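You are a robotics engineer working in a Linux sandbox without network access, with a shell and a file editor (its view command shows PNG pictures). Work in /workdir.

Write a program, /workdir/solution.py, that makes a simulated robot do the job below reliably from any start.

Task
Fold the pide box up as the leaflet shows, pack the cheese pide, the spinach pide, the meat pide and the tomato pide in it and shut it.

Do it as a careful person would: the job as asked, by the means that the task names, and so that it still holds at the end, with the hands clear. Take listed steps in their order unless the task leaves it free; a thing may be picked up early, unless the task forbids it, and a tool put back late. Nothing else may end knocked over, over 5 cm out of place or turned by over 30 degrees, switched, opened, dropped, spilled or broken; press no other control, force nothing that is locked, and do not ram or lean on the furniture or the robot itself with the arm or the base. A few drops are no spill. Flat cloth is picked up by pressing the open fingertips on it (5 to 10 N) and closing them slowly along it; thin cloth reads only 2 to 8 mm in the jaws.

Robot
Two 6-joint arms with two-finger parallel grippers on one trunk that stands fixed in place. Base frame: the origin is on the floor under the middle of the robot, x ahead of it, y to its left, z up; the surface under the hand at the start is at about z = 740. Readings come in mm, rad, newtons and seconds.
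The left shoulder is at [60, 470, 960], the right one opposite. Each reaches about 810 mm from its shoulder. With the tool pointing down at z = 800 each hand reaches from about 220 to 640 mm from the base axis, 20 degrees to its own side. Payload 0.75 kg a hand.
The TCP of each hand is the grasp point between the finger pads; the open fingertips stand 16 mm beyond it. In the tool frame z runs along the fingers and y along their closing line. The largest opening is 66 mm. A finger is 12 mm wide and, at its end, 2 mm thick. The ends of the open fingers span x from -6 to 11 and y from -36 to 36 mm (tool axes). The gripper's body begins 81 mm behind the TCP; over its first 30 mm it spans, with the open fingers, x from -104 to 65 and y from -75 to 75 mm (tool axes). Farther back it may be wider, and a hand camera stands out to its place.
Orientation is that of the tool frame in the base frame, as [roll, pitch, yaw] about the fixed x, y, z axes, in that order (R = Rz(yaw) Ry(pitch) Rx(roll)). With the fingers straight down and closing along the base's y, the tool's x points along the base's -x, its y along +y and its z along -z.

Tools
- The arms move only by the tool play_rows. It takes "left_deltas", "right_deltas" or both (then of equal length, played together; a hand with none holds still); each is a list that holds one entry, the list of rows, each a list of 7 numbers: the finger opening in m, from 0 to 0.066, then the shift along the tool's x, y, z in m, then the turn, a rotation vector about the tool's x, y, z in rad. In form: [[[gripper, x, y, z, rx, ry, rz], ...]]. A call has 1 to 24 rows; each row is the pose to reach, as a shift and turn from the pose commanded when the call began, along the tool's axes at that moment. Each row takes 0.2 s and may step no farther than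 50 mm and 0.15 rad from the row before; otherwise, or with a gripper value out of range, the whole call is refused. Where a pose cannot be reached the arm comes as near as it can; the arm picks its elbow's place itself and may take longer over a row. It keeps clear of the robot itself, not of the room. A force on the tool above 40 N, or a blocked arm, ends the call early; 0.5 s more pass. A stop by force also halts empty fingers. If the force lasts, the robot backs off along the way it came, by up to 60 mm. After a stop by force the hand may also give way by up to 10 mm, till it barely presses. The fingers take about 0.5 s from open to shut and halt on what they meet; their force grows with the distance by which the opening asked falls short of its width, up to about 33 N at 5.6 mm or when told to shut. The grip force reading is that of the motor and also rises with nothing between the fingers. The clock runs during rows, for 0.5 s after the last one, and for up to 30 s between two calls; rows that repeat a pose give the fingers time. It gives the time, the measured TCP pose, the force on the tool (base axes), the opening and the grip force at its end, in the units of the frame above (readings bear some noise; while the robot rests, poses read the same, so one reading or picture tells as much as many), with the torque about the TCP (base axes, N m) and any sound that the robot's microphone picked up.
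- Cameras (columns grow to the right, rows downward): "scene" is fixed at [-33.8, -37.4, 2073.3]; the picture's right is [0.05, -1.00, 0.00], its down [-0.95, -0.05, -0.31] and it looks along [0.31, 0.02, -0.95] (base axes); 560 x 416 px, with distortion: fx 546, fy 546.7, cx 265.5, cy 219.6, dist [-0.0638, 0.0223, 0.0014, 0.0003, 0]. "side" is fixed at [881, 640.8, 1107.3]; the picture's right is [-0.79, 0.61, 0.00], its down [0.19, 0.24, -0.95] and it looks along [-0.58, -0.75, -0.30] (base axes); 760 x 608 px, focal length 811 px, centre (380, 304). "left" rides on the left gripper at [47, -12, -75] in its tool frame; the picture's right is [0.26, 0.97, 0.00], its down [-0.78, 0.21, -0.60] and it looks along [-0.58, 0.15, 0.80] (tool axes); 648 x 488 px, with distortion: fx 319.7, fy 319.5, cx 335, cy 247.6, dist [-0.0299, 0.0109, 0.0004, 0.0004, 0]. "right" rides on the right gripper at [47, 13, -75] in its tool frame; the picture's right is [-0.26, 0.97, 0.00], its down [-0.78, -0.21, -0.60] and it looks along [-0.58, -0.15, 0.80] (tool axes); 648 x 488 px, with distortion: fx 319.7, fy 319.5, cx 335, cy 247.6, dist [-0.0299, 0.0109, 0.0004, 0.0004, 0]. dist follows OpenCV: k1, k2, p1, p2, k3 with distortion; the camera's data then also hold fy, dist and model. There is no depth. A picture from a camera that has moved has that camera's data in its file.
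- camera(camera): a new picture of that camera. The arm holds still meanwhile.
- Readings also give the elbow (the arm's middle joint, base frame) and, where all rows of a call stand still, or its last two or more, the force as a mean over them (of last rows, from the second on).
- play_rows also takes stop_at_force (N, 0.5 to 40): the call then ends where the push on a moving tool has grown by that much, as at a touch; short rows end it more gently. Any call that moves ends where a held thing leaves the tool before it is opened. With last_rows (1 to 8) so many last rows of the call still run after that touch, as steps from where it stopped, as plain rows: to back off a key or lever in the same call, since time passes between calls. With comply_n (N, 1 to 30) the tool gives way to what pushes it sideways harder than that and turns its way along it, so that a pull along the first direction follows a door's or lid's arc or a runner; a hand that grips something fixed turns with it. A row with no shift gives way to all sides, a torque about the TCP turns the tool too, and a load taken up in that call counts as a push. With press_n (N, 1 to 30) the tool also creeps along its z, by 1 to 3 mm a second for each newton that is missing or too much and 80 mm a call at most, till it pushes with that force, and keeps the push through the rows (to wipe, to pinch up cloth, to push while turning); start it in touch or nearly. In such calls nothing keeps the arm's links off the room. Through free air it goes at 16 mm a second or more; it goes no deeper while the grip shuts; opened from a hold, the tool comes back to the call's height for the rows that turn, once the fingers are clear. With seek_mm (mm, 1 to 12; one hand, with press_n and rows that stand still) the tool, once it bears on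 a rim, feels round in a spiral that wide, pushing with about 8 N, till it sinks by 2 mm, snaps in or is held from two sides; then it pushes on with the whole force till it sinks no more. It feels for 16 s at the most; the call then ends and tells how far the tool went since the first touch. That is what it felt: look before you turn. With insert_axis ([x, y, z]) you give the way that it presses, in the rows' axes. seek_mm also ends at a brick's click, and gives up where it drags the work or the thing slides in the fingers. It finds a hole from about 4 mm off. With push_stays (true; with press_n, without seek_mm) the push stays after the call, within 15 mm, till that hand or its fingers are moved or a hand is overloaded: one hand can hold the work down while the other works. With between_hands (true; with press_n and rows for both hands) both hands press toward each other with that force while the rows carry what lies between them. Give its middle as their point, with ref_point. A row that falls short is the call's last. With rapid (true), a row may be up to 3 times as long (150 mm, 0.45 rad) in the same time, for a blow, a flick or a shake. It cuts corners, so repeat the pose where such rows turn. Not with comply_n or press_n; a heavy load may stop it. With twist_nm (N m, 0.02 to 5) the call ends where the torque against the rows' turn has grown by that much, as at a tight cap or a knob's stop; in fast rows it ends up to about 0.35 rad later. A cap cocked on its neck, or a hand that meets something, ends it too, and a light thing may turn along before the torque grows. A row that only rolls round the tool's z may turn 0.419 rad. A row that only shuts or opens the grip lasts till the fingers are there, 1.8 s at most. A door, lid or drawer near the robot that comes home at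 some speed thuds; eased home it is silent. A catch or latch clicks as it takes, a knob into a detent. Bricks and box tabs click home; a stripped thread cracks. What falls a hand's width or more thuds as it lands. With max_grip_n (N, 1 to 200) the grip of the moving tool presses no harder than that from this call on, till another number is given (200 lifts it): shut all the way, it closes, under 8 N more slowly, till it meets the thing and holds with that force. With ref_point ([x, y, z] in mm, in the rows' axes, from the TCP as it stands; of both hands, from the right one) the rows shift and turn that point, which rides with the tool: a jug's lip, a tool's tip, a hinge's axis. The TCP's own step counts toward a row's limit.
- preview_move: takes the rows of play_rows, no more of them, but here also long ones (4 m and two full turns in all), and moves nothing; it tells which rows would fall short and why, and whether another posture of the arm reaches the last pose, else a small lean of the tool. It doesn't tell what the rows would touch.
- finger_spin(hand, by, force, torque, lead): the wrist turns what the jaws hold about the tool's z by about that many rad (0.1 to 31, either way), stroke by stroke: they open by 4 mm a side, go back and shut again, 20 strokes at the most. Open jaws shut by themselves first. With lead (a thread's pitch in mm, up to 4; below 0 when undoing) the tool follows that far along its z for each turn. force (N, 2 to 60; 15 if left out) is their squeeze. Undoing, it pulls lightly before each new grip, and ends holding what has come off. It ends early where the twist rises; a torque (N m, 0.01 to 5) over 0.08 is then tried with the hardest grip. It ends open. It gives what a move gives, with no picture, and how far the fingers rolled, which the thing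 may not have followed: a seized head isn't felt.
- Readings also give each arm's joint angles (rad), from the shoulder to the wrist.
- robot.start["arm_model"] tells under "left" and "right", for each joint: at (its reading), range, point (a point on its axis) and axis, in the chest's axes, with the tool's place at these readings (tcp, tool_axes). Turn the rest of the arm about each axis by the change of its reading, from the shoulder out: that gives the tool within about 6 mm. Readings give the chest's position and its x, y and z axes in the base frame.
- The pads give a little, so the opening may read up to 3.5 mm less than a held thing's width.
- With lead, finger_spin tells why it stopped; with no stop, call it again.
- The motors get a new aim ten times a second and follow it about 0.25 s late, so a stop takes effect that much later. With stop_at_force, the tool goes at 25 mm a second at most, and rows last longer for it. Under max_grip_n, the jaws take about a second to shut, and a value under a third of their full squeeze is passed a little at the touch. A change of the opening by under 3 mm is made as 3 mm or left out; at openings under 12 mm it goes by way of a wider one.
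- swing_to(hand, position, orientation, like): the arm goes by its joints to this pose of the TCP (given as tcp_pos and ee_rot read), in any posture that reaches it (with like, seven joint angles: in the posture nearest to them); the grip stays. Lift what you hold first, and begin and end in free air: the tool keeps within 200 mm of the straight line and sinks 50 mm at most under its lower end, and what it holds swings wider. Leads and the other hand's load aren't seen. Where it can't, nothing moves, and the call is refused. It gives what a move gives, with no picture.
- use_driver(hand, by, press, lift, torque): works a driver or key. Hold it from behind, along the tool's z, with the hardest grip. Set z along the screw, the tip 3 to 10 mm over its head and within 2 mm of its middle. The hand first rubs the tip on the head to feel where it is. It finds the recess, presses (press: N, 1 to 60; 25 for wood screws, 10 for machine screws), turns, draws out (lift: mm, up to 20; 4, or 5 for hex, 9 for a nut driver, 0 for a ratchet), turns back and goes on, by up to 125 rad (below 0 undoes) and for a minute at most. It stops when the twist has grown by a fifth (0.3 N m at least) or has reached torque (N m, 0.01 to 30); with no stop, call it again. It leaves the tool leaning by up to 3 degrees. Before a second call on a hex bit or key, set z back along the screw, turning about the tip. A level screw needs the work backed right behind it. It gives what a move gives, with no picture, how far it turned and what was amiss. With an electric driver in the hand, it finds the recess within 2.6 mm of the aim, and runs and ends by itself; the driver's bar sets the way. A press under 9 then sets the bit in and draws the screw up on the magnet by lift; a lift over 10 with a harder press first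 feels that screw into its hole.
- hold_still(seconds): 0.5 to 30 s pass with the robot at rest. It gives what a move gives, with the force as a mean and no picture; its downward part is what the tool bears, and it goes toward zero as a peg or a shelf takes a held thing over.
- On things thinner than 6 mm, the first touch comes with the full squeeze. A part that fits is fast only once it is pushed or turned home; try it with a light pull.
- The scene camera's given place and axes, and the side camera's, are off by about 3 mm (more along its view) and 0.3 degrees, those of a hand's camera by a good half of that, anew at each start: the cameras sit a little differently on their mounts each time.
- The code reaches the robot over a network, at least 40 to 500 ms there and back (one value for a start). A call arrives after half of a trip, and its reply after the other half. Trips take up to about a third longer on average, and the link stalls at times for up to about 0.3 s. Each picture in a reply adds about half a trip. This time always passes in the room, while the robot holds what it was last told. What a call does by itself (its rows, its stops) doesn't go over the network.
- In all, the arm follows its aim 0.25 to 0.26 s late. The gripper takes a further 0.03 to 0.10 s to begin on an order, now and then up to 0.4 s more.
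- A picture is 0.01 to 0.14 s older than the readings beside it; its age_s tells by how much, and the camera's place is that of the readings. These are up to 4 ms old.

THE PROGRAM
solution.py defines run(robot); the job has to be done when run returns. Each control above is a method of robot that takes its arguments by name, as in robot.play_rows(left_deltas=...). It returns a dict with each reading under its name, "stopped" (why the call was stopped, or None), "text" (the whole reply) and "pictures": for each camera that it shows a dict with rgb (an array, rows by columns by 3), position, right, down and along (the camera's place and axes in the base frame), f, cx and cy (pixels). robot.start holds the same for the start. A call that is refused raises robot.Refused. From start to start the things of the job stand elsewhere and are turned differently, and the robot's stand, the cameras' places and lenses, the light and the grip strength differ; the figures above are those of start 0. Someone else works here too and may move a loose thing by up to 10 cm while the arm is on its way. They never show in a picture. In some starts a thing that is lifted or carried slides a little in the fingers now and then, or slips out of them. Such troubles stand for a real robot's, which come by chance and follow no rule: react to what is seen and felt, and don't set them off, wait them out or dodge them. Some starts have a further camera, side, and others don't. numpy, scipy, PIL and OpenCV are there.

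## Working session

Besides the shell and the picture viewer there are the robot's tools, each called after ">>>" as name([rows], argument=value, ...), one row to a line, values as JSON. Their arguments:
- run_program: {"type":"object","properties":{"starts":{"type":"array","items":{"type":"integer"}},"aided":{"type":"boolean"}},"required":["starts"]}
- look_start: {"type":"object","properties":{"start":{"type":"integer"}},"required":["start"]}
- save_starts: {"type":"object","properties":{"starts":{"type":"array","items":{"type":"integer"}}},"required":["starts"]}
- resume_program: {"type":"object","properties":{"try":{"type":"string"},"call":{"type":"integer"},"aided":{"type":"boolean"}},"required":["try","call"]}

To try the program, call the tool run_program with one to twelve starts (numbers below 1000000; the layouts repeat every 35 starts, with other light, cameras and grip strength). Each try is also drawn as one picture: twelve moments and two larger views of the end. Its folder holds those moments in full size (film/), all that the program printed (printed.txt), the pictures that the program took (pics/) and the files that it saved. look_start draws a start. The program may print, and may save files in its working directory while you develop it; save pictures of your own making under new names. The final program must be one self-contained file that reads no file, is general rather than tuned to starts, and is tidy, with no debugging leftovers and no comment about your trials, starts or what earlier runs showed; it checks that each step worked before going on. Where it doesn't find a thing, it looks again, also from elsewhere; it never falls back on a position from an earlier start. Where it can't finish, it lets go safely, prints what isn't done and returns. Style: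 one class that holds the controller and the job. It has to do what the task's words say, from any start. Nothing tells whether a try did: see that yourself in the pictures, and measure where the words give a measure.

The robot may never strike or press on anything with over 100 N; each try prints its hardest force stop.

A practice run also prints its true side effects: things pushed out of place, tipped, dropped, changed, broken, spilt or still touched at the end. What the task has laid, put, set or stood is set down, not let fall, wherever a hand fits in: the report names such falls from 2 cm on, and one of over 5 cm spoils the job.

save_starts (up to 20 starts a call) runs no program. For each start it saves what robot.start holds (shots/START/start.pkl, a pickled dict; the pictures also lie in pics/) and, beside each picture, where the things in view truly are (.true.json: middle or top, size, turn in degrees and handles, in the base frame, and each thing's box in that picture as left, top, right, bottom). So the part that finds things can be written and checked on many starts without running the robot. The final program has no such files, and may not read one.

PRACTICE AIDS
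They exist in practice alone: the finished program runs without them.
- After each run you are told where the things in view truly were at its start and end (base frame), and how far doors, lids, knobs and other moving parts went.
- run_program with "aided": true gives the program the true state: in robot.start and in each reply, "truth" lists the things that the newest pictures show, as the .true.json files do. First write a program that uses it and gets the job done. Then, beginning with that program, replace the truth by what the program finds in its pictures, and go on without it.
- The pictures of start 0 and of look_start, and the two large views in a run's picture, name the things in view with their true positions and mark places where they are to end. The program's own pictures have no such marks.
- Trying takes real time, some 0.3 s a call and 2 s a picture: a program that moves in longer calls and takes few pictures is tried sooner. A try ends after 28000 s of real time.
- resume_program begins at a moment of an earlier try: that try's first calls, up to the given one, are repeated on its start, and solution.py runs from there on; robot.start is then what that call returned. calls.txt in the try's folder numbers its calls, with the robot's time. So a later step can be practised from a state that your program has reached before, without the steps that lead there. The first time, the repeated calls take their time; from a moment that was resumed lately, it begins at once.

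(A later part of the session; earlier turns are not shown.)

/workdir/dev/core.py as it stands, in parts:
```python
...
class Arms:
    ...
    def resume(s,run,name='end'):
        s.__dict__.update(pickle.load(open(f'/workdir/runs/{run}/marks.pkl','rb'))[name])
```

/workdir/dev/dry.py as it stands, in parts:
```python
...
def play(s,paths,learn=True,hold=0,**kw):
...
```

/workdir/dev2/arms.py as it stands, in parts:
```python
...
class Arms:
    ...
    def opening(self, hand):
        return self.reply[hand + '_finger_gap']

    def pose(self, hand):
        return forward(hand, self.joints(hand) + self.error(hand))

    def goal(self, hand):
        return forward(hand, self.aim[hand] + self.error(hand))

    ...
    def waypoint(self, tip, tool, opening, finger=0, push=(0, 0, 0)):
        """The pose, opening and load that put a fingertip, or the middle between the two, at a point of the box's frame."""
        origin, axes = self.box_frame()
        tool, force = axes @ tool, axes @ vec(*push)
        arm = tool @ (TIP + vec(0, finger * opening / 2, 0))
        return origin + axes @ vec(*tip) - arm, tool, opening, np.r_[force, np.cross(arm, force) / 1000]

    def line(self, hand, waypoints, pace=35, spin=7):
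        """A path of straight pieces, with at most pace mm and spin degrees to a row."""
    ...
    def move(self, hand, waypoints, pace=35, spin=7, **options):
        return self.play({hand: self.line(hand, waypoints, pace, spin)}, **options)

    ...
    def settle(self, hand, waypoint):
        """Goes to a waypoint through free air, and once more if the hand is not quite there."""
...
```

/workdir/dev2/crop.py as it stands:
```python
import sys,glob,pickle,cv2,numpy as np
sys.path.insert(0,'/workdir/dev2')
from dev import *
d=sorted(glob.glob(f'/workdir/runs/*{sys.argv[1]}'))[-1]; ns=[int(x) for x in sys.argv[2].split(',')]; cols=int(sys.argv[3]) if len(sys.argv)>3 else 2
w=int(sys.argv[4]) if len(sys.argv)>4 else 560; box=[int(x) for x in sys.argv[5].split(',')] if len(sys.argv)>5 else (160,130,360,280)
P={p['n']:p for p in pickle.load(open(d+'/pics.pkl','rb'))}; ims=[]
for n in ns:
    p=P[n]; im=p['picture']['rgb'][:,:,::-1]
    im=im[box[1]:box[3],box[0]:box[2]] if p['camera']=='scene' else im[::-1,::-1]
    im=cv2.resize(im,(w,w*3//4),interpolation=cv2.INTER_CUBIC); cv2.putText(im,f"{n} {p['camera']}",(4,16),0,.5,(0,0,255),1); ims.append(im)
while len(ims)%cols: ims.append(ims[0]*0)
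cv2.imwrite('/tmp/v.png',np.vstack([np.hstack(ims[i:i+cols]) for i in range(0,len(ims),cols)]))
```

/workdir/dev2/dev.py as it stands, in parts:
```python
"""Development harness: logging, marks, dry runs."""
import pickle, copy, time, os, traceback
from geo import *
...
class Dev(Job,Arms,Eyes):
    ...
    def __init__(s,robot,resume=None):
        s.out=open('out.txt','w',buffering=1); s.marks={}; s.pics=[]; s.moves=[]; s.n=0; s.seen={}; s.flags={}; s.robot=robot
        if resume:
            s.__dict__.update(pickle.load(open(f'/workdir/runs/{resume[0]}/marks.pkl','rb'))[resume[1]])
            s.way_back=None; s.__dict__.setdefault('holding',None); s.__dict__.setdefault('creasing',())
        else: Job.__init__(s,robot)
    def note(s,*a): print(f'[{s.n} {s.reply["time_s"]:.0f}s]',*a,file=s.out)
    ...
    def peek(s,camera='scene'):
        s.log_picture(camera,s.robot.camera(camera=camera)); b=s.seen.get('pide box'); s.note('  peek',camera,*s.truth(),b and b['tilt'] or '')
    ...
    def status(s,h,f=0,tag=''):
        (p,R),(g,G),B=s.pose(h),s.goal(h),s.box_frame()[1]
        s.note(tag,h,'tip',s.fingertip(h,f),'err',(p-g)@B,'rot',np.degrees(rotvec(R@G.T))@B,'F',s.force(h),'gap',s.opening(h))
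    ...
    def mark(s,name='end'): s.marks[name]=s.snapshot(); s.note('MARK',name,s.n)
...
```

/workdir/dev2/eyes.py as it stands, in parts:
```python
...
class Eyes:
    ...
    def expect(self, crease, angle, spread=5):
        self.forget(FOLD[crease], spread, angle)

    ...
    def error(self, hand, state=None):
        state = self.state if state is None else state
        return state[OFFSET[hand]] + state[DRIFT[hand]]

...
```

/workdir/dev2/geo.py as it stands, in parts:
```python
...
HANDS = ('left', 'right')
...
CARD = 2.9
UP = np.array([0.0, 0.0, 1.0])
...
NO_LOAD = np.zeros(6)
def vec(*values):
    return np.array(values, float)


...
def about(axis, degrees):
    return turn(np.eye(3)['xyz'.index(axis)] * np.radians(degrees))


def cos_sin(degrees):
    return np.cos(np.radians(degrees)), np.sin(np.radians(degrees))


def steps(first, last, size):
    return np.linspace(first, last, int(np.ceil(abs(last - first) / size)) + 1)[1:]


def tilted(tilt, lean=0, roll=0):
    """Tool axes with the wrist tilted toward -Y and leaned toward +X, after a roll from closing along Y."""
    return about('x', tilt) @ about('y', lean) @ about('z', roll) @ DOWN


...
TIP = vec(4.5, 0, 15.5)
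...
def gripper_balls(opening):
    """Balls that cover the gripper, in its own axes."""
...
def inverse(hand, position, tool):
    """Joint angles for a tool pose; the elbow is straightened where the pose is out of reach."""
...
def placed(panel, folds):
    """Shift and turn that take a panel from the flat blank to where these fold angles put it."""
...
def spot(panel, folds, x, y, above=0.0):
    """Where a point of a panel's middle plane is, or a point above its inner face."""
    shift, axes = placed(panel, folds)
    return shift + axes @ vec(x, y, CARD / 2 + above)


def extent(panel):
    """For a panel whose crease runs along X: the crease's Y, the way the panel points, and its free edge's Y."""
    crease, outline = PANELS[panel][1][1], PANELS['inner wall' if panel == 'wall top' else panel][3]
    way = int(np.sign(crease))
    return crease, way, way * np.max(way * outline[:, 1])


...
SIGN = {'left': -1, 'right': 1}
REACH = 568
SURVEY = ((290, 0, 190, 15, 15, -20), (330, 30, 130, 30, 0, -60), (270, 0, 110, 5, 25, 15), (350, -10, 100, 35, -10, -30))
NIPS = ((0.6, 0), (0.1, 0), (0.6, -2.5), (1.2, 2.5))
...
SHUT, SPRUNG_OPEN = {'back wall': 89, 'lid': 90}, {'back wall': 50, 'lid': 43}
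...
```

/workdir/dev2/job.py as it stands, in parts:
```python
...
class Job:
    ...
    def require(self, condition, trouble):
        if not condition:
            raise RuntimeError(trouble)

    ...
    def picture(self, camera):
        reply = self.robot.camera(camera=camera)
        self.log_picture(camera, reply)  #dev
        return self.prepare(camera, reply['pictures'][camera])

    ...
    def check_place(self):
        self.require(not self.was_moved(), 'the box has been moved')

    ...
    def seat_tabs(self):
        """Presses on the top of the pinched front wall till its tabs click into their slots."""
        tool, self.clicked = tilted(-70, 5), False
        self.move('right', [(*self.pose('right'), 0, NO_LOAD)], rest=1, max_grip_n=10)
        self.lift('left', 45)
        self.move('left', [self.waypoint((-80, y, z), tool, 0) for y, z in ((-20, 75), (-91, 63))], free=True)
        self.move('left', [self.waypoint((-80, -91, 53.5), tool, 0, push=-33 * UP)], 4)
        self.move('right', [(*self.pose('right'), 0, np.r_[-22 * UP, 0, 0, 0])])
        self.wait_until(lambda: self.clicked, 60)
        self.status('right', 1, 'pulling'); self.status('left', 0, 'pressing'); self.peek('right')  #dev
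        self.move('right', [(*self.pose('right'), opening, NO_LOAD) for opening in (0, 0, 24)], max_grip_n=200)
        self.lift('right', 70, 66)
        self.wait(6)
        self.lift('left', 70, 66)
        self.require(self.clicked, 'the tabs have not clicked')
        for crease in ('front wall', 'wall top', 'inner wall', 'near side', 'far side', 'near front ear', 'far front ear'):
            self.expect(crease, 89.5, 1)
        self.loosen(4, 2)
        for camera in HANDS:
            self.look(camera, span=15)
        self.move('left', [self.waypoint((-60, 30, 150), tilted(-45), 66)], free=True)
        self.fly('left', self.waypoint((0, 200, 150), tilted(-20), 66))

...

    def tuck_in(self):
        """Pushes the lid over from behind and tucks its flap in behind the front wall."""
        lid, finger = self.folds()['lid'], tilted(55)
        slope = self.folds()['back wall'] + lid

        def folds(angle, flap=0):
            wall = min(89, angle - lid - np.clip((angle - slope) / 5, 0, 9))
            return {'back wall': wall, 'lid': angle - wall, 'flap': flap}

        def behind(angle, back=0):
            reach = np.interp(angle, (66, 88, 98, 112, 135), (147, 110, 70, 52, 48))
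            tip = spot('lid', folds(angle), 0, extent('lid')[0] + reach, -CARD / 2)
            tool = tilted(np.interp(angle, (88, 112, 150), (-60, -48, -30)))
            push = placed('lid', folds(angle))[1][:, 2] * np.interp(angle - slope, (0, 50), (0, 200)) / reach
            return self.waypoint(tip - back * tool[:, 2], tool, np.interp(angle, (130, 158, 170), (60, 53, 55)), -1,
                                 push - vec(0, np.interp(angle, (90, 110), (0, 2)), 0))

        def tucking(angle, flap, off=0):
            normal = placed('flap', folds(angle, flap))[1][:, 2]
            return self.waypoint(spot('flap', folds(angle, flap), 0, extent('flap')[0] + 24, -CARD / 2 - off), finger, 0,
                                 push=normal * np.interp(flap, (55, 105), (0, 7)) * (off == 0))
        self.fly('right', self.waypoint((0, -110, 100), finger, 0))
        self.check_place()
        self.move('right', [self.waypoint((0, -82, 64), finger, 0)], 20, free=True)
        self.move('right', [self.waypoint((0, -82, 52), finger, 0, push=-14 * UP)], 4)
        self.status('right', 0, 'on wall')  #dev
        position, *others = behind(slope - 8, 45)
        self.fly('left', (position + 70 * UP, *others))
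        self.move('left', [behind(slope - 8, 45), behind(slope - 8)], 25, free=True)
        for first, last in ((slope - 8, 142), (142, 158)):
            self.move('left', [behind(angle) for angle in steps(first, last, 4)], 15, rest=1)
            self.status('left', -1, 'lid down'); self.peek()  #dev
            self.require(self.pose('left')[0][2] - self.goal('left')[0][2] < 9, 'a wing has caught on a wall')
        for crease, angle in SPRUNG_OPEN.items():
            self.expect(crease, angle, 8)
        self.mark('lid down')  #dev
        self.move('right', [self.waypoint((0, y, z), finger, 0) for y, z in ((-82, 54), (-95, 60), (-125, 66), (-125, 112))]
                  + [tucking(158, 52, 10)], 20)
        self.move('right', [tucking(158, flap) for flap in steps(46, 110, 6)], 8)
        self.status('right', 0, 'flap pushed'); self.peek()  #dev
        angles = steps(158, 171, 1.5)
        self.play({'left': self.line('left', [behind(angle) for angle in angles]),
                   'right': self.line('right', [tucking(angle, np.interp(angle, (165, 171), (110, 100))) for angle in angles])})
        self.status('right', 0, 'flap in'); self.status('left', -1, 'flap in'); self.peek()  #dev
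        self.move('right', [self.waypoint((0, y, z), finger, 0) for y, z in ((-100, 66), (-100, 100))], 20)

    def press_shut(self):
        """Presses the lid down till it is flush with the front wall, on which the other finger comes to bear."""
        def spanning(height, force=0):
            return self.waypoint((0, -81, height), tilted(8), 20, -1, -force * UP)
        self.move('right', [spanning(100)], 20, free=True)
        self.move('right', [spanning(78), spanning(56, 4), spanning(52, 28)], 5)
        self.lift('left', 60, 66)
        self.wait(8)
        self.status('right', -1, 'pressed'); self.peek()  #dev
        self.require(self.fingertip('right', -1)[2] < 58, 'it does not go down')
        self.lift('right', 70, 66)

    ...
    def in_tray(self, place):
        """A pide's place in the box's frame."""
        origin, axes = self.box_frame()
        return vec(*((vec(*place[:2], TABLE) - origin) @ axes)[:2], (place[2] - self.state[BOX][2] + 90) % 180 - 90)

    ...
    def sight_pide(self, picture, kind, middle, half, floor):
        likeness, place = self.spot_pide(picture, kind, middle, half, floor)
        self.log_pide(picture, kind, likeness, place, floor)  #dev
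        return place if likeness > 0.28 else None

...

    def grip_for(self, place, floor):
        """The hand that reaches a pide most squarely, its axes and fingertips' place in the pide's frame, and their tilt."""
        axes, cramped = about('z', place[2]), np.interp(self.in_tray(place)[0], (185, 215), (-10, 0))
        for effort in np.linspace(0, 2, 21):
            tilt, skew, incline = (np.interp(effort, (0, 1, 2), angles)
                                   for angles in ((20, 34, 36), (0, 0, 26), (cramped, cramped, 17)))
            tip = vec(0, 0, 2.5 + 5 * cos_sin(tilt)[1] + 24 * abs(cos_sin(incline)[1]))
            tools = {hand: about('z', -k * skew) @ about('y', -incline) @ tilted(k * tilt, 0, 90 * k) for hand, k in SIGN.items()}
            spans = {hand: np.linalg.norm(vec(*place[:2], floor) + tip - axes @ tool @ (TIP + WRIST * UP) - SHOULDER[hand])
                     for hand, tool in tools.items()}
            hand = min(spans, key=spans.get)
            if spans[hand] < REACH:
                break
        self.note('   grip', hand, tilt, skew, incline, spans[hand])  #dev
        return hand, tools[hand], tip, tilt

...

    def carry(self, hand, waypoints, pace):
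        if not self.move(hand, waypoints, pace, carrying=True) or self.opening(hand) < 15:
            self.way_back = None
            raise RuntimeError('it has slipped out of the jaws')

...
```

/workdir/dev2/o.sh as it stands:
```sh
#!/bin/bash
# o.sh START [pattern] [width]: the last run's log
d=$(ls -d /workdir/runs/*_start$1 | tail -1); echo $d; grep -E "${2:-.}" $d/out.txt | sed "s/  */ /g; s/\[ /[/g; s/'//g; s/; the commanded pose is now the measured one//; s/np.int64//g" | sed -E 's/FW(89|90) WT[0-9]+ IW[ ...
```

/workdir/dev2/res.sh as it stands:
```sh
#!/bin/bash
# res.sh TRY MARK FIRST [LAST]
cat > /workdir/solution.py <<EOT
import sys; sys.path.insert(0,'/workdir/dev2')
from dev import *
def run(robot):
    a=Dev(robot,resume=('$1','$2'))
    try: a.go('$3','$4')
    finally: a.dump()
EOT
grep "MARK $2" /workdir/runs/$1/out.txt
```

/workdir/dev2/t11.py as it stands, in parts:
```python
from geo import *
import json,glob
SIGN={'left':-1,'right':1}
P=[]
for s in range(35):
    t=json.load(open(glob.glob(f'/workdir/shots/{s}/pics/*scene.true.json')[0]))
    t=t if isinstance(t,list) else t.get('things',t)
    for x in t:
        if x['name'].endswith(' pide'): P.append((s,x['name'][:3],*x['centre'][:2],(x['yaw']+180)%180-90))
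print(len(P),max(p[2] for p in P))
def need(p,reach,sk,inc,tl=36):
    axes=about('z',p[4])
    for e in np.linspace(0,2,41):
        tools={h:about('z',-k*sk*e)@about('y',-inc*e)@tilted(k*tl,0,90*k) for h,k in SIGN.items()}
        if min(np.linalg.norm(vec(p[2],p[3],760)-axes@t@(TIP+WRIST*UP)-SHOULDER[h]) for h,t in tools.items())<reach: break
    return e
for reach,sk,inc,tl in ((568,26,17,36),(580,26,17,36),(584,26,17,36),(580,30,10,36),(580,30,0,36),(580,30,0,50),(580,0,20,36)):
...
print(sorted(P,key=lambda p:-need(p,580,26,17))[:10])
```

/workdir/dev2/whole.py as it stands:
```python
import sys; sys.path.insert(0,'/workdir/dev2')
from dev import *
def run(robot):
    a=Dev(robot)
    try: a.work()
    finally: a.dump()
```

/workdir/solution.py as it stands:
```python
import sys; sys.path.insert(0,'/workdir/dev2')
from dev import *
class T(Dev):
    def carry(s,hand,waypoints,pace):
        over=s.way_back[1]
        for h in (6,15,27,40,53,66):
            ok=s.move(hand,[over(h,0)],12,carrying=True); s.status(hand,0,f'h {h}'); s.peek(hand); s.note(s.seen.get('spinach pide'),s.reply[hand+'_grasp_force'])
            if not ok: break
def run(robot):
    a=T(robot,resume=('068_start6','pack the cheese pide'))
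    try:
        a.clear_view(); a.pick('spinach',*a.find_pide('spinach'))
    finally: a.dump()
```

```bash
cd /workdir/dev2; for s in 1 3 5 6 7 8; do ./o.sh $s 'rolled|squeezed|pulling|pressing|SETBACK.*front|!!|MARK see all' 200 | head -14; done
```

```text
/workdir/runs/068_start1
[46 67s] !! stopped in row 3 (right hand): the held thing left the tool []
[142 247s] !! stopped in row 6 (right hand): the held thing left the tool []
[147 254s] rolled right tip [38.8 -65.4 27.9] err [2.5 6.3 13.7] rot [1. -1.2 0.2] F [-7.1 -6.2 13.8] gap 19.5
[150 260s] squeezed right tip [39.4 -75.9 26.2] err [3.2 2.5 12.6] rot [0.5 -0.7 0.4] F [-9. -9.4 13.3] gap 8.8
[176 341s] pulling right tip [39.3 -78.1 26. ] err [-2.7 -3.5 -5.3] rot [-0.3 0.8 0.1] F [1.1 -0.6 -2.9] gap 10.1
[176 341s] pressing left tip [-85.4 -86.3 40. ] err [-5.3 4.4 -12.8] rot [1.7 -2.3 -1.5] F [-0.8 0.5 27.2] gap 0.0
[181 354s] SETBACK fold and lock the front wall the tabs have not clicked
[197 387s] !! stopped in row 5 (right hand): the held thing left the tool []
[200 392s] !! stopped in row 5 (right hand): the held thing left the tool []
[203 396s] !! stopped in row 4 (right hand): the held thing left the tool []
[205 397s] rolled right tip [37.5 -77.3 16.9] err [1.5 -1. 2.5] rot [-0.3 -0. -0.2] F [-3.1 -5.8 1.8] gap 10.9
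[207 399s] squeezed right tip [37.9 -79.6 16.2] err [1.9 -1.2 2.6] rot [0.1 -0.1 0.1] F [-4.3 -5.6 3.4] gap 9.1
[215 414s] !! None [heard: click, click]
/workdir/runs/068_start3
[136 238s] rolled right tip [38.2 -67. 22.5] err [2. 4.7 8.3] rot [0.4 -0.9 0.2] F [-7. -6.1 13.1] gap 19.8
[138 240s] squeezed right tip [38.6 -77.2 20.3] err [2.6 1. 6.7] rot [-0.1 -0.4 0.5] F [-7.7 -8. 11.3] gap 9.4
[145 252s] !! None [heard: click, click]
[145 252s] pulling right tip [45.4 -84.3 18.1] err [-0.3 -1.1 -5.8] rot [-0.6 0.5 -0.3] F [1.5 2.1 11.7] gap 10.7
[145 252s] pressing left tip [-75.1 -90.1 52.9] err [4.9 0.9 -0.5] rot [-0. -1. -0.2] F [3.8 1.2 29.5] gap 0.0
[378 658s] MARK see all pides in the tray 378
/workdir/runs/068_start5
[143 268s] rolled right tip [38.7 -71.6 24.2] err [2.6 2.3 9.9] rot [0.2 -0.6 0.2] F [-10.2 -11. 16.4] gap 15.4
[145 269s] squeezed right tip [38.8 -78. 21.6] err [2.7 0.3 7.9] rot [0.5 -0.4 0.4] F [-9.1 -10.9 13.3] gap 9.0
[158 305s] !! None [heard: click, click]
[158 305s] pulling right tip [40.9 -85.9 20.5] err [-1.5 -5.6 -4.5] rot [-0.2 0.5 -0.1] F [3.3 -0.1 1. ] gap 9.5
[158 305s] pressing left tip [-80.1 -92.4 55. ] err [-0. -1.5 1.6] rot [-0.1 -1. -0.6] F [0.1 -1.8 32.2] gap 0.0
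[387 748s] MARK see all pides in the tray 387
/workdir/runs/069_start6
/workdir/runs/068_start7
[132 277s] !! stopped in row 6 (right hand): the held thing left the tool []
[133 279s] !! stopped in row 1 (right hand): the held thing left the tool []
[139 288s] rolled right tip [37.5 -67. 23.8] err [1.4 6.1 9.5] rot [0.7 -0.4 0.3] F [-5.5 -5. 9.8] gap 16.8
[142 294s] squeezed right tip [37.8 -74.9 20.7] err [1.6 3.4 7.1] rot [0.4 -0.5 0.5] F [-5.3 -5.8 7.7] gap 9.2
[156 335s] !! None [heard: click, click]
[156 335s] pulling right tip [38.4 -85.4 20.5] err [-4.7 -6.3 -6.1] rot [-0.2 0.9 -0.7] F [0.5 0.2 -2.1] gap 9.9
[156 335s] pressing left tip [-78.7 -91.3 49.6] err [1.3 -0.4 -3.6] rot [0.4 -1.5 -0.4] F [0.6 -2.3 27.9] gap 0.0
[386 819s] MARK see all pides in the tray 386
/workdir/runs/068_start8
[147 255s] !! stopped in row 6 (right hand): the held thing left the tool []
[152 261s] rolled right tip [38.6 -62.2 26.2] err [2.4 7.6 12. ] rot [1. -0.9 -0.1] F [-7.1 -5.3 11.9] gap 23.2
[158 277s] squeezed right tip [39.2 -75.5 21. ] err [3. 2.7 7.5] rot [-0.1 -0.6 0.4] F [-3.1 -6.7 7.3] gap 9.4
[164 285s] !! stopped in row 1 (left hand): the force on the tool passed its limit at 40 N (the readings are from after the stop) (hand on the other arm) []
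[165 286s] SETBACK fold and lock the front wall stopped in row 1 (left hand): the force on the tool passed its limit at 40 N (the readings are from after the stop) (hand on the other arm)
[170 296s] !! None [heard: thud]
[195 332s] !! stopped in row 6 (right hand): the held thing left the tool []
[200 339s] rolled right tip [38.1 -76.1 21.2] err [2. -0.2 6.8] rot [0. -0.4 0.1] F [-6.1 -9.7 8.6] gap 11.5
[202 341s] squeezed right tip [38.4 -78.7 20.9] err [2.3 -0.5 7.2] rot [0.3 -0.4 0.1] F [-8.1 -9.9 9.9] gap 9.2
[214 371s] !! None [heard: click, click]
[214 371s] pulling right tip [37.2 -88.3 20.5] err [-2.3 -7.1 -3.8] rot [-0.4 0.8 -0.8] F [2.8 0.7 0.6] gap 9.9
[214 371s] pressing left tip [-80.6 -92.2 54. ] err [-0.6 -1.3 0.6] rot [-0.1 -1.5 -0.7] F [-0.6 -0.7 30.9] gap 0.0
[441 778s] MARK see all pides in the tray 441
```

```bash
cd /workdir/runs/068_start8; sed -n 155,172p calls.txt | cut -c1-220; grep -E "^\[(15[0-9]|16[0-9]|170) " out.txt | cut -c1-250; ls film pics | head -80 | tr '\n' ' '
```

```text
155 266.1 s hold_still
156 269.6 s hold_still
157 273.2 s hold_still
158 276.8 s hold_still
159 276.9 s camera
160 278.0 s play_rows
161 280.0 s play_rows
162 282.1 s play_rows
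163 283.9 s play_rows
164 284.6 s play_rows
165 285.7 s play_rows
166 287.5 s play_rows
167 288.9 s play_rows
168 290.1 s play_rows
169 292.2 s play_rows
170 296.1 s play_rows
171 296.2 s camera
172 298.1 s camera
[152 261s] rolled right tip [ 38.6 -62.2  26.2] err [ 2.4  7.6 12. ] rot [ 1.  -0.9 -0.1] F [-7.1 -5.3 11.9] gap 23.2
[153 261s]   peek right [347.7 -84.2   5.6] FW90 WT32 IW118 nfe90 fs86 ffe90 
[158 277s] squeezed right tip [ 39.2 -75.5  21. ] err [3.  2.7 7.5] rot [-0.1 -0.6  0.4] F [-3.1 -6.7  7.3] gap 9.4
[159 277s]   peek right [348.  -83.6   5.8] FW91 WT57 IW122 nfe90 fs88 ffe90 
[161 280s]    CHECK left hands 10 line [26, 35, 382, 437]
[162 282s]    CHECK left hands 10 line [26, 35, 382, 438]
[163 284s]    CHECK right hands 14 line [26, 35, 382, 439]
[164 285s]    !! stopped in row 1 (left hand): the force on the tool passed its limit at 40 N (the readings are from after the stop) (hand on the other arm); the commanded pose is now the measured one []
[165 286s] SETBACK fold and lock the front wall stopped in row 1 (left hand): the force on the tool passed its limit at 40 N (the readings are from after the stop) (hand on the other arm); the commanded pose is now the measured one
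[170 296s]    !! None ['heard: thud']
film: 00_0s.png 01_76s.png 02_202s.png 03_316s.png 04_489s.png 05_601s.png 06_684s.png 07_730s.png 08_769s.png 09_781s.png 10_812s.png 11_838s.png  pics: 000_left.json 000_left.png 000_right.json 000_right.png 000_scene.json 000_scene.png 000_side.json 000_side.png 001_scene.json 001_scene.png 004_left.json 004_left.png 005_right.json 005_right.png 007_left.json 007_left.png 008_right.json 008_right.png 011_left.json 011_left.png 012_right.json 012_right.png 014_left.json 014_left.png 015_right.json 015_right.png 016_scene.json 016_scene.png 019_scene.json 019_scene.png 020_left.json 020_left.png 021_right.json 021_right.png 026_scene.json 026_scene.png 027_left.json 027_left.png 028_right.json 028_right.png 030_scene.json 030_scene.png 031_left.json 031_left.png 032_right.json 032_right.png 034_scene.json 034_scene.png 035_left.json 035_left.png 036_right.json 036_right.png 039_scene.json 039_scene.png 044_right.json 044_right.png 046_right.json 046_right.png 052_right.json 052_right.png 057_right.json 057_right.png 074_right.json 074_right.png 075_left.json 
```

```bash
cd /workdir/dev2; cat > t12.py <<'EOF'
from geo import *
def balls(tip,tool,g):
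    P=vec(*tip)-tool@TIP
    return [(P+tool@c,r,tuple(np.round(c))) for c,r in gripper_balls(g)]+[(P-tool[:,2]*z,r,z) for z,r in ((115,38),(150,45),(200,52))]
for lt,tool in (((-80,-91,53.5),tilted(-70,5)),((-80,-91,53.5),tilted(-70,-5)),((-86,-91,53.5),tilted(-70,0)),((-80,-91,53.5),tilted(-60,-10))):
    L=balls(lt,tool,0); R=balls((38,-80,20),tilted(-1.4),9)
    d=sorted((round(np.linalg.norm(c-C)-r-RR,1),n,N,c.round()) for c,r,n in L for C,RR,N in R if np.linalg.norm(c-C)-r-RR<45 and not print(end=''))
    print(lt,d[:3])
    P=vec(*lt)-tool@TIP
    G=np.array([[x,y,z] for x in (45,65) for y in (-24,24) for z in (-76,-95)])@tool.T+P
    print(' small cam minX',G[:,0].min(),'minz',G[:,2].min())
EOF
python t12.py 2>&1 | cut -c1-420; cd /workdir; python dev2/crop.py 068_start8 159 1 560
```

```text
(-80, -91, 53.5) [(np.float64(22.3), (np.float64(-80.0), np.float64(0.0), np.float64(-118.0)), (np.float64(-8.0), np.float64(30.0), np.float64(-88.0)), array([16., 27., 96.])), (np.float64(29.9), (np.float64(-80.0), np.float64(0.0), np.float64(-118.0)), (np.float64(-3.0), np.float64(18.0), np.float64(-47.0)), array([16., 27., 96.])), (np.float64(31.3), (np.float64(-3.0), np.float64(-13.0), np.float64(-47.0)), (np.flo
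 small cam minX -132.29502877313988 minz 63.330399184077
(-80, -91, 53.5) [(np.float64(39.9), (np.float64(-3.0), np.float64(-13.0), np.float64(-47.0)), (np.float64(55.0), np.float64(0.0), np.float64(-85.0)), array([-78., -36.,  87.])), (np.float64(42.2), (np.float64(-2.0), np.float64(-11.0), np.float64(-37.0)), (np.float64(55.0), np.float64(0.0), np.float64(-85.0)), array([-78., -45.,  82.])), (np.float64(43.8), (np.float64(-80.0), np.float64(0.0), np.float64(-118.0)), (np
 small cam minX -149.9004888081668 minz 60.31968820182988
(-86, -91, 53.5) [(np.float64(35.9), (np.float64(-80.0), np.float64(0.0), np.float64(-118.0)), (np.float64(-8.0), np.float64(30.0), np.float64(-88.0)), array([-2., 34., 99.])), (np.float64(40.2), (np.float64(-3.0), np.float64(-13.0), np.float64(-47.0)), (np.float64(55.0), np.float64(0.0), np.float64(-85.0)), array([-78., -37.,  87.])), (np.float64(43.2), (np.float64(-2.0), np.float64(-11.0), np.float64(-37.0)), (np.f
 small cam minX -146.5 minz 62.2422202154369
(-80, -91, 53.5) [(np.float64(38.2), (np.float64(-3.0), np.float64(-13.0), np.float64(-47.0)), (np.float64(55.0), np.float64(0.0), np.float64(-85.0)), array([-83., -43.,  96.])), (np.float64(40.8), (np.float64(-2.0), np.float64(-11.0), np.float64(-37.0)), (np.float64(55.0), np.float64(0.0), np.float64(-85.0)), array([-83., -51.,  89.])), (np.float64(44.6), (np.float64(-1.0), np.float64(-9.0), np.float64(-27.0)), (np.
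 small cam minX -158.7689926894344 minz 72.51748763505735
```

View /workdir/runs/068_start8/film/03_316s.png

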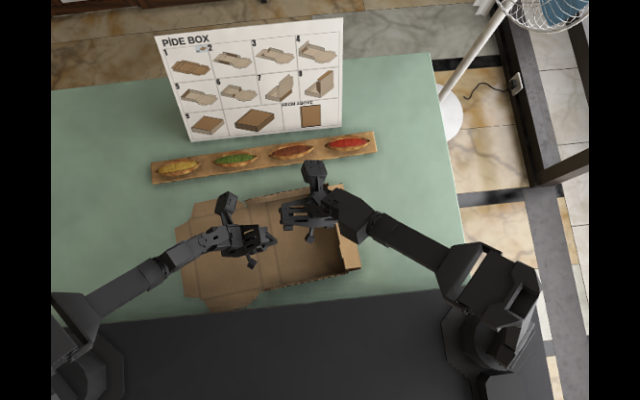

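```bash
cd /workdir/dev2; python t11.py | cut -c1-900; for d in 068_start1 068_start3 068_start5 068_start6 068_start7 068_start8 069_start6; do echo $d; grep -E "   grip |has pide|lifted" ../runs/$d/out.txt | sed 's/  */ /g' | awk '/grip/{printf "\n%s %s t%.0f s%.0f i%.0f r%.0f |", $1,$4,$5,$6,$7,$8} /has pide|lifted/{sub(/.*err/,"err"); sub(/rot.*gap/,"gap"); printf " %s |",$0}'; echo; done
```

```text
140 640.0
568 26 17 36 30 17 [0.65 0.7  0.75 0.85 0.85 0.85 0.85 0.95 0.95 1.05 1.1  2.  ]
580 26 17 36 21 11 [0.5  0.55 0.55 0.55 0.6  0.65 0.65 0.7  0.7  0.7  0.8  0.85]
584 26 17 36 19 8 [0.4  0.45 0.5  0.5  0.55 0.55 0.6  0.65 0.65 0.65 0.75 0.75]
580 30 10 36 22 13 [0.55 0.65 0.65 0.65 0.75 0.75 0.75 0.85 0.85 0.9  0.95 1.  ]
580 30 0 36 27 18 [0.85 0.95 0.95 1.   1.1  1.15 1.15 1.3  1.3  1.55 1.65 2.  ]
580 30 0 50 14 6 [0.3  0.4  0.45 0.45 0.45 0.5  0.55 0.6  0.6  0.65 0.75 0.85]
580 0 20 36 27 17 [0.7  0.8  0.85 0.9  0.95 0.95 1.   1.   1.05 1.05 1.2  1.25]
[(29, 'mea', 621.0, -52.0, 7.0), (2, 'spi', 637.0, 76.0, -3.0), (2, 'mea', 634.0, -78.0, 1.0), (21, 'spi', 617.0, -51.0, 1.0), (32, 'mea', 583.0, -1.0, 1.0), (14, 'spi', 625.0, 74.0, -3.0), (16, 'spi', 632.0, -80.0, -1.0), (16, 'mea', 630.0, 74.0, 3.0), (14, 'mea', 623.0, -80.0, 1.0), (27, 'mea', 574.0, -2.0, 4.0)]
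068_start1

[332 left t20 s0 i-10 r512 | err [-1. -0.2 1.3] gap 35.1 | err [-1. 0.2 1.2] gap 35.1 |
[361 left t31 s0 i-10 r568 | err [-0.9 -1.2 -1.1] gap 35.6 | err [-0.2 -1.2 0.7] gap 35.6 |
[392 right t27 s0 i-9 r566 | err [ 1.5 -0.3 -0.3] gap 34.3 | err [ 2.3 -0.6 -0.7] gap 34.3 |
[421 right t20 s0 i-4 r496 | err [-0.6 0.1 -0.7] gap 34.1 | err [-0.3 0.2 0.8] gap 34.1 |
068_start3

[262 left t20 s0 i-3 r495 | err [-0.9 -0.7 1.3] gap 34.6 | err [-3.1 0.2 2.2] gap 34.6 |
[293 left t20 s0 i-1 r559 | err [-1.3 0.4 -0.7] gap 34.6 | err [0.1 1.6 1.1] gap 34.6 |
[323 right t35 s13 i8 r566 | err [ 0.4 -0.8 0.9] gap 35.6 | err [ 0.2 -1.6 -1.3] gap 35.6 |
[354 right t20 s0 i0 r557 | err [0.8 0.5 0.7] gap 35.4 | err [-0.5 -0.1 0.2] gap 35.6 |
068_start5

[276 left t20 s0 i-4 r511 | err [ 1.1 -0.5 -0.8] gap 36.1 | err [0.2 0.4 0.1] gap 36.1 |
[305 left t28 s0 i-5 r566 | err [ 1.1 -0.3 1.7] gap 32.5 | err [1.1 1.3 1.8] gap 33.0 |
[334 right t34 s5 i-1 r563 | err [-0.6 -0.1 0.1] gap 34.7 | err [-0.2 0.2 0.3] gap 34.7 |
[364 right t20 s0 i-7 r531 | err [1.8 1. 0.6] gap 32.5 | err [ 0.4 0.3 -0.2] gap 33.3 |
068_start6

[270 left t20 s0 i0 r558 | err [0.8 0.5 0.2] gap 35.3 | err [-0.3 2.6 1.5] gap 34.2 |
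[301 left t35 s18 i12 r563 | err [ 1.4 1.4 -0.2] gap 35.0 |
068_start7

[274 left t20 s0 i-9 r502 | err [-0.9 -0.5 0.2] gap 35.9 | err [-0.1 0.3 0.5] gap 35.9 |
[303 left t20 s0 i-10 r567 | err [ 0. -0.9 0.7] gap 36.0 | err [ 0.8 -0.6 -0.4] gap 36.0 |
[334 right t35 s8 i-2 r563 | err [-0.9 -0.4 1.5] gap 37.3 | err [-0. 0.5 1.5] gap 36.5 |
[363 right t20 s0 i-10 r543 | err [-0.3 1.2 0.3] gap 36.1 | err [-0. 1.6 1.2] gap 35.4 |
068_start8

[331 left t20 s0 i0 r523 | err [-0.2 0.2 -0.6] gap 36.6 | err [-0.6 0.2 0.6] gap 35.2 |
[360 left t34 s3 i2 r564 | err [-1.3 0.1 -1.9] gap 36.6 | err [0.4 0.1 1.2] gap 35.2 |
[390 right t35 s10 i7 r562 | err [ 0.1 -0.1 -0.1] gap 38.4 | err [-0.4 -0.4 -0.4] gap 37.0 |
[419 right t20 s0 i0 r549 | err [ 0.6 0.1 -0.9] gap 36.1 | err [ 0.2 -0.2 1.1] gap 35.9 |
069_start6

[301 left t35 s16 i10 r568 | err [ 2.1 1.3 -0.5] gap 32.3 | err [ 2.2 2.8 -0.5] gap 32.6 |
```

```bash
cd /workdir/dev2; cp job.py job_v3.py; python - <<'EOF'
s=open('job.py').read()
def rep(a,b):
    global s
    assert s.count(a)==1,(s.count(a),a)
    s=s.replace(a,b)
# seat tabs
rep("tool, self.clicked = tilted(-70, 5), False","tool, self.clicked = tilted(-70, -2), False")
rep("for y, z in ((-20, 75), (-91, 63))], free=True)","for y, z in ((-20, 75), (-97, 63))], free=True)")
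rep("self.waypoint((-80, -91, 53.5), tool, 0, push=-33 * UP)","self.waypoint((-80, -97, 54), tool, 0, push=-32 * UP)")
# tuck in
a=s.index("    def tuck_in(self):"); b=s.index("    def press_shut(self):")
s=s[:a]+'''    def tuck_in(self):
        """Pushes the lid over from behind and leads its flap down behind the front wall along the other hand's fingers."""
        lid = self.folds()['lid']
        slope = self.folds()['back wall'] + lid

        def folds(angle, flap=0):
            wall = min(89, angle - lid - np.clip((angle - slope) / 5, 0, 9))
            return {'back wall': wall, 'lid': angle - wall, 'flap': flap}

        def behind(angle, back=0):
            reach = np.interp(angle, (66, 88, 98, 112, 135), (147, 110, 70, 52, 48))
            tip = spot('lid', folds(angle), 0, extent('lid')[0] + reach, -CARD / 2)
            tool = tilted(np.interp(angle, (88, 112, 150), (-60, -48, -30)))
            push = placed('lid', folds(angle))[1][:, 2] * np.interp(angle, (slope, slope + 50, 158, 168), (0, 200, 200, 750)) / reach
            return self.waypoint(tip - back * tool[:, 2], tool, np.interp(angle, (150, 158, 170), (66, 53, 55)), -1,
                                 push - vec(0, np.interp(angle, (90, 110), (0, 2)), 0))

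        def guiding(y, z, tilt, push=0):
            return self.waypoint((0, y, z), tilted(tilt), 0, push=(0, push, 0))

        def tucking(flap):
            _, y, z = spot('flap', folds(158, flap), 0, extent('flap')[2], -CARD / 2)
            return guiding(y - 2, z - 14, np.interp(flap, (55, 105), (12, 27)), np.interp(flap, (50, 70), (0, 4)))
        self.fly('right', guiding(-110, 100, 55))
        self.check_place()
        self.move('right', [guiding(-82, 64, 55)], 20, free=True)
        self.move('right', [self.waypoint((0, -82, 52), tilted(55), 0, push=-14 * UP)], 4)
        self.status('right', 0, 'on wall')  #dev
        position, *others = behind(slope - 8, 45)
        self.fly('left', (position + 70 * UP, *others))
        self.move('left', [behind(slope - 8, 45), behind(slope - 8)], 25, free=True)
        for first, last in ((slope - 8, 142), (142, 158)):
            self.move('left', [behind(angle) for angle in steps(first, last, 4)], 15, rest=1)
            self.status('left', -1, 'lid down'); self.peek()  #dev
            self.require(self.pose('left')[0][2] - self.goal('left')[0][2] < 6.5, 'a wing has caught on a wall')
        for crease, angle in SPRUNG_OPEN.items():
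            self.expect(crease, angle, 8)
        self.mark('lid down')  #dev
        self.move('right', [guiding(*place) for place in ((-82, 54, 55), (-95, 59, 55), (-125, 62, 50), (-118, 80, 12))], 20, free=True)
        self.move('right', [tucking(flap) for flap in steps(40, 105, 6)], 8, rest=1)
        self.status('right', 0, 'flap pushed'); self.peek()  #dev
        angles = steps(158, 171, 1.3)
        self.play({'left': self.line('left', [behind(angle) for angle in angles]),
                   'right': self.line('right', [guiding(-72, np.interp(angle, (158, 163), (57, 49)),
                                                        np.interp(angle, (158, 171), (27, 35)), 3) for angle in angles])}, rest=2)
        self.status('right', 0, 'flap in'); self.status('left', -1, 'flap in'); self.peek()  #dev
        self.move('right', [guiding(*place) for place in ((-82, 58, 38), (-100, 68, 38), (-100, 100, 30))], 6)
        self.status('left', -1, 'guide out'); self.peek()  #dev

'''+s[b:]
# pides
a=s.index("    def grip_for(self"); b=s.index("    def carry(self")
s=s[:a]+'''    def grip_for(self, place, floor, hands=HANDS):
        """The hand that reaches a pide most squarely, its axes and fingertips' place in the pide's frame, and their tilt."""
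        axes, cramped = about('z', place[2]), np.interp(self.in_tray(place)[0], (185, 215), (-10, 0))
        for effort in np.linspace(0, 2.4, 49):
            tilt, skew, incline = (np.interp(effort, (0, 1, 2.4), angles)
                                   for angles in ((20, 35, 36), (0, 0, 34), (cramped, cramped, 22)))
            tip = vec(0, 0, 1.5 + 5 * cos_sin(tilt)[1] + GRIPPED / 2 * abs(cos_sin(incline)[1]))
            tools = {hand: about('z', -SIGN[hand] * skew) @ about('y', -incline) @ tilted(SIGN[hand] * tilt, 0, 90 * SIGN[hand])
                     for hand in hands}
            elbows = {hand: inverse(hand, vec(*place[:2], floor) + tip - axes @ tool @ TIP, axes @ tool)[2]
                      - max(0, self.error(hand)[2]) for hand, tool in tools.items()}
            hand = max(elbows, key=elbows.get)
            if elbows[hand] > np.interp(effort, (0.6, 1), (0.9, 0.72)):
                break
        self.note('   grip', hand, tilt, skew, incline, elbows[hand] * 100)  #dev
        return hand, tools[hand], tip, tilt

    def pick(self, kind, place, floor):
        """Takes a pide gently across its middle and lifts it."""
        hand, tool, tip, tilt = self.grip_for(place, floor)

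        def over(height, opening, back=0, aside=0):
            axes, height = about('z', place[2]), height + abs(tool[2, 1]) * max(0, opening - GRIPPED) / 2
            return (vec(*place[:2], floor + height) + axes @ (tip - tool @ (TIP + vec(-aside, 0, back))), axes @ tool,
                    opening, NO_LOAD)
        self.fly(hand, over(30, 66, 110, 20))
        for back in (70, 25, 0):
            place = self.sight_pide(self.picture(hand), kind, place, (18, 18), floor)
            self.require(place is not None, 'it is not where it was seen')
            if back:
                _, tool, tip, tilt = self.grip_for(place, floor, [hand])
                self.move(hand, [over(0, 66, back, back / 4)], free=True)
        self.settle(hand, over(0, 66, 6))
        self.move(hand, [over(0, 58), over(0, 49)], 5, rest=1)
        self.status(hand, 0, 'at pide')  #dev
        self.move(hand, [over(0, 0)], rest=10, max_grip_n=5.5)
        self.status(hand, 0, 'has pide'); self.note(self.reply[hand + '_grasp_force'])  #dev
        self.require(self.opening(hand) > 15, 'it is not in the jaws')
        self.way_back = hand, over
        self.carry(hand, [over(15, 0), over(66, 0)], 12)
        self.status(hand, 0, 'lifted'); self.peek(hand); self.note(self.seen.get(kind + ' pide'))  #dev
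        return hand, tool, tip, tilt

'''+s[b:]
open('job.py','w').write(s)
g=open('geo.py').read()
g=g.replace("REACH = 568\n","GRIPPED = 35\n")
open('geo.py','w').write(g)
EOF
cp whole.py ../solution.py; for s in 29 2; do python dry.py $s 2>&1 | tail -22 | cut -c1-150; done; for s in 1 3 5 7 8; do grep "MARK see all" ../runs/068_start$s/out.txt; done
```

```text
[96 246s]    CHECK left hands 12 line [26, 35, 382, 445]
[110 283s]    CHECK left stand 9 line [26, 35, 470]
[144 374s]    CHECK left reach 0.57 line [26, 35, 523, 555]
[145 377s]    CHECK left reach 0.58 line [26, 35, 523, 557, 514]
[145 377s]    CHECK left joints [-0.68, 0.91, 0.39, 0.02, 2.1, 0.73] line [26, 35, 523, 557, 514]
[146 379s]    CHECK left reach 0.42 line [26, 35, 525, 569]
[174 461s]    grip left 20.0 0.0 0.0 110.48007781466045
[175 464s]    grip left 20.0 0.0 0.0 110.48007781466045
[176 466s]    grip left 20.0 0.0 0.0 110.48007781466045
[192 505s]    grip left 35.107142857142854 3.642857142857141 2.357142857142856 74.15695805358904
[193 508s]    grip left 35.107142857142854 3.642857142857141 2.357142857142856 74.15695805358904
[194 510s]    grip left 35.107142857142854 3.642857142857141 2.357142857142856 74.15695805358904
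[210 549s]    grip right 35.607142857142854 20.642857142857142 13.357142857142856 75.63515373328345
[211 553s]    grip right 35.607142857142854 20.642857142857142 13.357142857142856 75.63515373328345
[212 554s]    grip right 35.607142857142854 20.642857142857142 13.357142857142856 75.63515373328345
[228 591s]    grip right 35.107142857142854 3.642857142857141 2.357142857142856 74.57972964585696
[229 595s]    grip right 35.107142857142854 3.642857142857141 2.357142857142856 74.57972964585696
[230 596s]    grip right 35.107142857142854 3.642857142857141 2.357142857142856 74.57972964585696
The box is folded, packed and shut.
time 681.3999999999999 calls 260
[96 244s]    CHECK left hands 12 line [26, 35, 382, 445]
[110 281s]    CHECK left stand 9 line [26, 35, 470]
[144 372s]    CHECK left reach 0.57 line [26, 35, 523, 555]
[145 376s]    CHECK left reach 0.58 line [26, 35, 523, 557, 514]
[145 376s]    CHECK left joints [-0.68, 0.91, 0.39, 0.02, 2.1, 0.73] line [26, 35, 523, 557, 514]
[146 377s]    CHECK left reach 0.42 line [26, 35, 525, 569]
[174 459s]    grip left 35.035714285714285 1.2142857142857102 0.7857142857142829 73.57287730880755
[175 463s]    grip left 35.035714285714285 1.2142857142857102 0.7857142857142829 73.57287730880755
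[176 464s]    grip left 35.035714285714285 1.2142857142857102 0.7857142857142829 73.57287730880755
[180 472s]    CHECK left reach 0.72 line [26, 35, 819, 759, 764]
[192 504s]    grip left 35.57142857142857 19.428571428571427 12.57142857142857 75.18568035076069
[193 507s]    grip left 35.57142857142857 19.428571428571427 12.57142857142857 75.18568035076069
[194 508s]    grip left 35.57142857142857 19.428571428571427 12.57142857142857 75.18568035076069
[210 548s]    grip right 35.5 17.0 11.0 74.84368707759764
[211 552s]    grip right 35.5 17.0 11.0 74.84368707759764
[212 553s]    grip right 35.5 17.0 11.0 74.84368707759764
[228 591s]    grip right 32.75 0.0 0.0 80.12120040567964
[229 595s]    grip right 32.75 0.0 0.0 80.12120040567964
[230 596s]    grip right 32.75 0.0 0.0 80.12120040567964
The box is folded, packed and shut.
time 681.1999999999997 calls 260
[443 829s] MARK see all pides in the tray 443
[378 658s] MARK see all pides in the tray 378
[387 748s] MARK see all pides in the tray 387
[386 819s] MARK see all pides in the tray 386
[441 778s] MARK see all pides in the tray 441
```

```bash
cd /workdir/dev2; python - <<'EOF'
s=open('dev.py').read()
s=s.replace("""s.__dict__.update(pickle.load(open(f'/workdir/runs/{resume[0]}/marks.pkl','rb'))[resume[1]])""",
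"""found=[m for f in glob.glob(f'/workdir/runs/{resume[0]}*/marks.pkl') for k,m in pickle.load(open(f,'rb')).items() if k.startswith(resume[1])]
            s.__dict__.update(min(found,key=lambda m:sum(np.abs(vec(*m['reply'][h+'_tcp_pos'])-robot.start[h+'_tcp_pos']).sum() for h in HANDS)+abs(m['reply']['time_s']-robot.start['time_s'])/100))""")
s=s.replace("import pickle, copy,","import glob, pickle, copy,")
open('dev.py','w').write(s)
EOF
sed -i 's#^grep "MARK.*#grep "MARK $2" /workdir/runs/$1*/out.txt#' res.sh; ./res.sh 068 'see all' 'shut the lid'; grep -h CHECK ../runs/068_start[357]/out.txt | cut -c1-120 | head -30
```

```text
/workdir/runs/068_start1/out.txt:[443 829s] MARK see all pides in the tray 443
/workdir/runs/068_start3/out.txt:[378 658s] MARK see all pides in the tray 378
/workdir/runs/068_start5/out.txt:[387 748s] MARK see all pides in the tray 387
/workdir/runs/068_start7/out.txt:[386 819s] MARK see all pides in the tray 386
/workdir/runs/068_start8/out.txt:[441 778s] MARK see all pides in the tray 441
[141 243s]    CHECK left hands 11 line [26, 35, 382, 437]
[142 245s]    CHECK left hands 11 line [26, 35, 382, 438]
[149 263s]    CHECK left hands 14 line [26, 35, 382, 445]
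[202 354s]    CHECK left hands 15 line [26, 35, 497]
[216 390s]    CHECK left reach 0.72 line [26, 35, 523, 555]
[217 393s]    CHECK left reach 0.67 line [26, 35, 523, 557, 514]
[220 395s]    CHECK left reach 0.70 line [26, 35, 525, 569]
[231 422s]    CHECK left stand 9 line [26, 35, 523, 547]
[232 424s]    CHECK left stand 4 line [26, 35, 523, 548]
[148 273s]    CHECK left hands 13 line [26, 35, 382, 437]
[149 275s]    CHECK left hands 13 line [26, 35, 382, 438]
[162 316s]    CHECK left hands 11 line [26, 35, 382, 445]
[231 460s]    CHECK left reach 0.69 line [26, 35, 523, 557, 514]
[245 491s]    CHECK left joints [-0.78, -0.09, 2.48, -0.76, 0.7, 2.9] line [26, 35, 523, 547]
[245 491s]    CHECK left stand 4 line [26, 35, 523, 547]
[246 493s]    CHECK left joints [-0.81, -0.06, 2.47, -0.79, 0.67, 2.9] line [26, 35, 523, 548]
[246 493s]    CHECK left stand 8 line [26, 35, 523, 548]
[83 159s]    CHECK right stand 10 line [26, 35, 358, 274, 302]
[85 162s]    CHECK right stand 10 line [26, 35, 358, 274, 304]
[145 298s]    CHECK left hands 9 line [26, 35, 382, 437]
[146 301s]    CHECK left hands 10 line [26, 35, 382, 438]
[147 303s]    CHECK right hands 14 line [26, 35, 382, 439]
[160 347s]    CHECK left hands 13 line [26, 35, 382, 445]
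[183 398s]    CHECK left hands 14 line [26, 35, 473]
[184 402s]    CHECK left hands 14 line [26, 35, 475]
[228 502s]    CHECK left reach 0.69 line [26, 35, 523, 557, 514]
[243 538s]    CHECK left stand 3 line [26, 35, 523, 547]
[244 540s]    CHECK left stand 9 line [26, 35, 523, 548]
[285 623s]    CHECK left reach 0.66 line [26, 35, 815, 779, 759]
[316 685s]    CHECK left reach 0.67 line [26, 35, 815, 779, 759]
```

>>> resume_program(try="068_start3", call=378, aided=true)

```text
start 3: the program ran to its end; ended at 720 s after 28 calls; force stops 0; side effects: none; picture: runs/070_start3/film.png
truly, at the start (base frame, mm): pide box middle [325.0, 60.0, 741.0], turned 1.0 degrees; cheese pide middle [545.0, 286.0, 763.0], turned -83.0 degrees; pide box inside top [325.0, 62.0, 743.0], turned 1.0 degrees; spinach pide middle [556.0, 132.0, 762.0], turned -88.0 degrees; meat pide middle [566.0, -21.0, 762.0], turned -84.0 degrees; tomato pide middle [576.0, -175.0, 763.0], turned -89.0 degrees; pide box inner wall middle [327.0, -105.0, 741.0], turned to -0.0 degrees (shut 90.0, open 0.0); pide box wall top middle [326.0, -78.0, 741.0], turned to -0.0 degrees (shut 90.0, open 0.0); pide box front wall middle [326.0, -51.0, 741.0], turned to -0.0 degrees (shut 90.0, open 0.0); pide box right front ear middle [462.0, -51.0, 741.0], turned to -0.0 degrees (shut 90.0, open 0.0); pide box left front ear middle [190.0, -54.0, 741.0], turned to -0.0 degrees (shut 90.0, open 0.0); pide box back wall middle [324.0, 171.0, 741.0], turned to -0.0 degrees (shut 90.0, open 0.0); pide box lid middle [323.0, 276.0, 741.0], turned to 0.0 degrees (shut 90.0, open 0.0); pide box right back ear middle [459.0, 172.0, 741.0], turned to 0.0 degrees (shut 90.0, open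 0.0); pide box right lid wing middle [448.0, 281.0, 741.0], turned to 0.0 degrees (shut 90.0, open 0.0); pide box right side middle [460.0, 62.0, 741.0], turned to 0.0 degrees (shut 90.0, open 0.0)
truly, at the end (base frame, mm): pide box middle [346.0, -11.0, 741.0], turned 1.0 degrees; cheese pide middle [420.0, -6.0, 754.0], turned -88.0 degrees; pide box inside top [346.0, -10.0, 743.0], turned 1.0 degrees; spinach pide middle [270.0, -8.0, 753.0], turned -90.0 degrees; meat pide middle [378.0, -3.0, 753.0], turned -90.0 degrees; tomato pide middle [325.0, -4.0, 754.0], turned -88.0 degrees; pide box wall top middle [347.0, -95.0, 790.0], turned to 79.1 degrees (shut 90.0, open 0.0); pide box left front ear middle [265.0, -96.0, 766.0], turned to 89.6 degrees (shut 90.0, open 0.0); pide box front wall middle [348.0, -98.0, 766.0], turned to 89.5 degrees (shut 90.0, open 0.0); pide box inner wall middle [347.0, -91.0, 767.0], turned to 100.0 degrees (shut 90.0, open 0.0); pide box lid flap middle [347.0, -86.0, 763.0], turned to 84.9 degrees (shut 90.0, open 0.0); pide box right front ear middle [430.0, -93.0, 766.0], turned to 89.6 degrees (shut 90.0, open 0.0); mosaic lamp shade middle [420.0, 750.0, 799.0], turned -90.0 degrees; pide box left side middle [234.0, -14.0, 766.0], turned to 89.6 degrees (shut 90.0, open 0.0); pide box lid middle [345.0, -4.0, 786.0], turned to 94.8 degrees (shut 90.0, open 0.0); pide box left lid wing middle [239.0, -9.0, 768.0], turned to 91.1 degrees (shut 90.0, open 0.0)
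truly, parts that move: pide box inner wall turns from 90 (shut) to 0 (open) degrees: -0 at the start, -0 to 122.2 on the way, 100 at the end; pide box wall top turns from 90 (shut) to 0 (open) degrees: -0 at the start, -0.8 to 82.5 on the way, 79.1 at the end; pide box front wall turns from 90 (shut) to 0 (open) degrees: -0 at the start, -0.2 to 91.1 on the way, 89.5 at the end; pide box right front ear turns from 90 (shut) to 0 (open) degrees: -0 at the start, -21.9 to 154.4 on the way, 89.6 at the end; pide box left front ear turns from 90 (shut) to 0 (open) degrees: -0 at the start, -22.4 to 156.9 on the way, 89.6 at the end; pide box back wall turns from 90 (shut) to 0 (open) degrees: -0 at the start, -0.9 to 90.5 on the way, 87.5 at the end; pide box lid turns from 90 (shut) to 0 (open) degrees: 0 at the start, -0.2 to 94.8 on the way, 94.8 at the end; pide box right back ear turns from 90 (shut) to 0 (open) degrees: 0 at the start, -20 to 155.1 on the way, 89.4 at the end
The box is folded, packed and shut.
```

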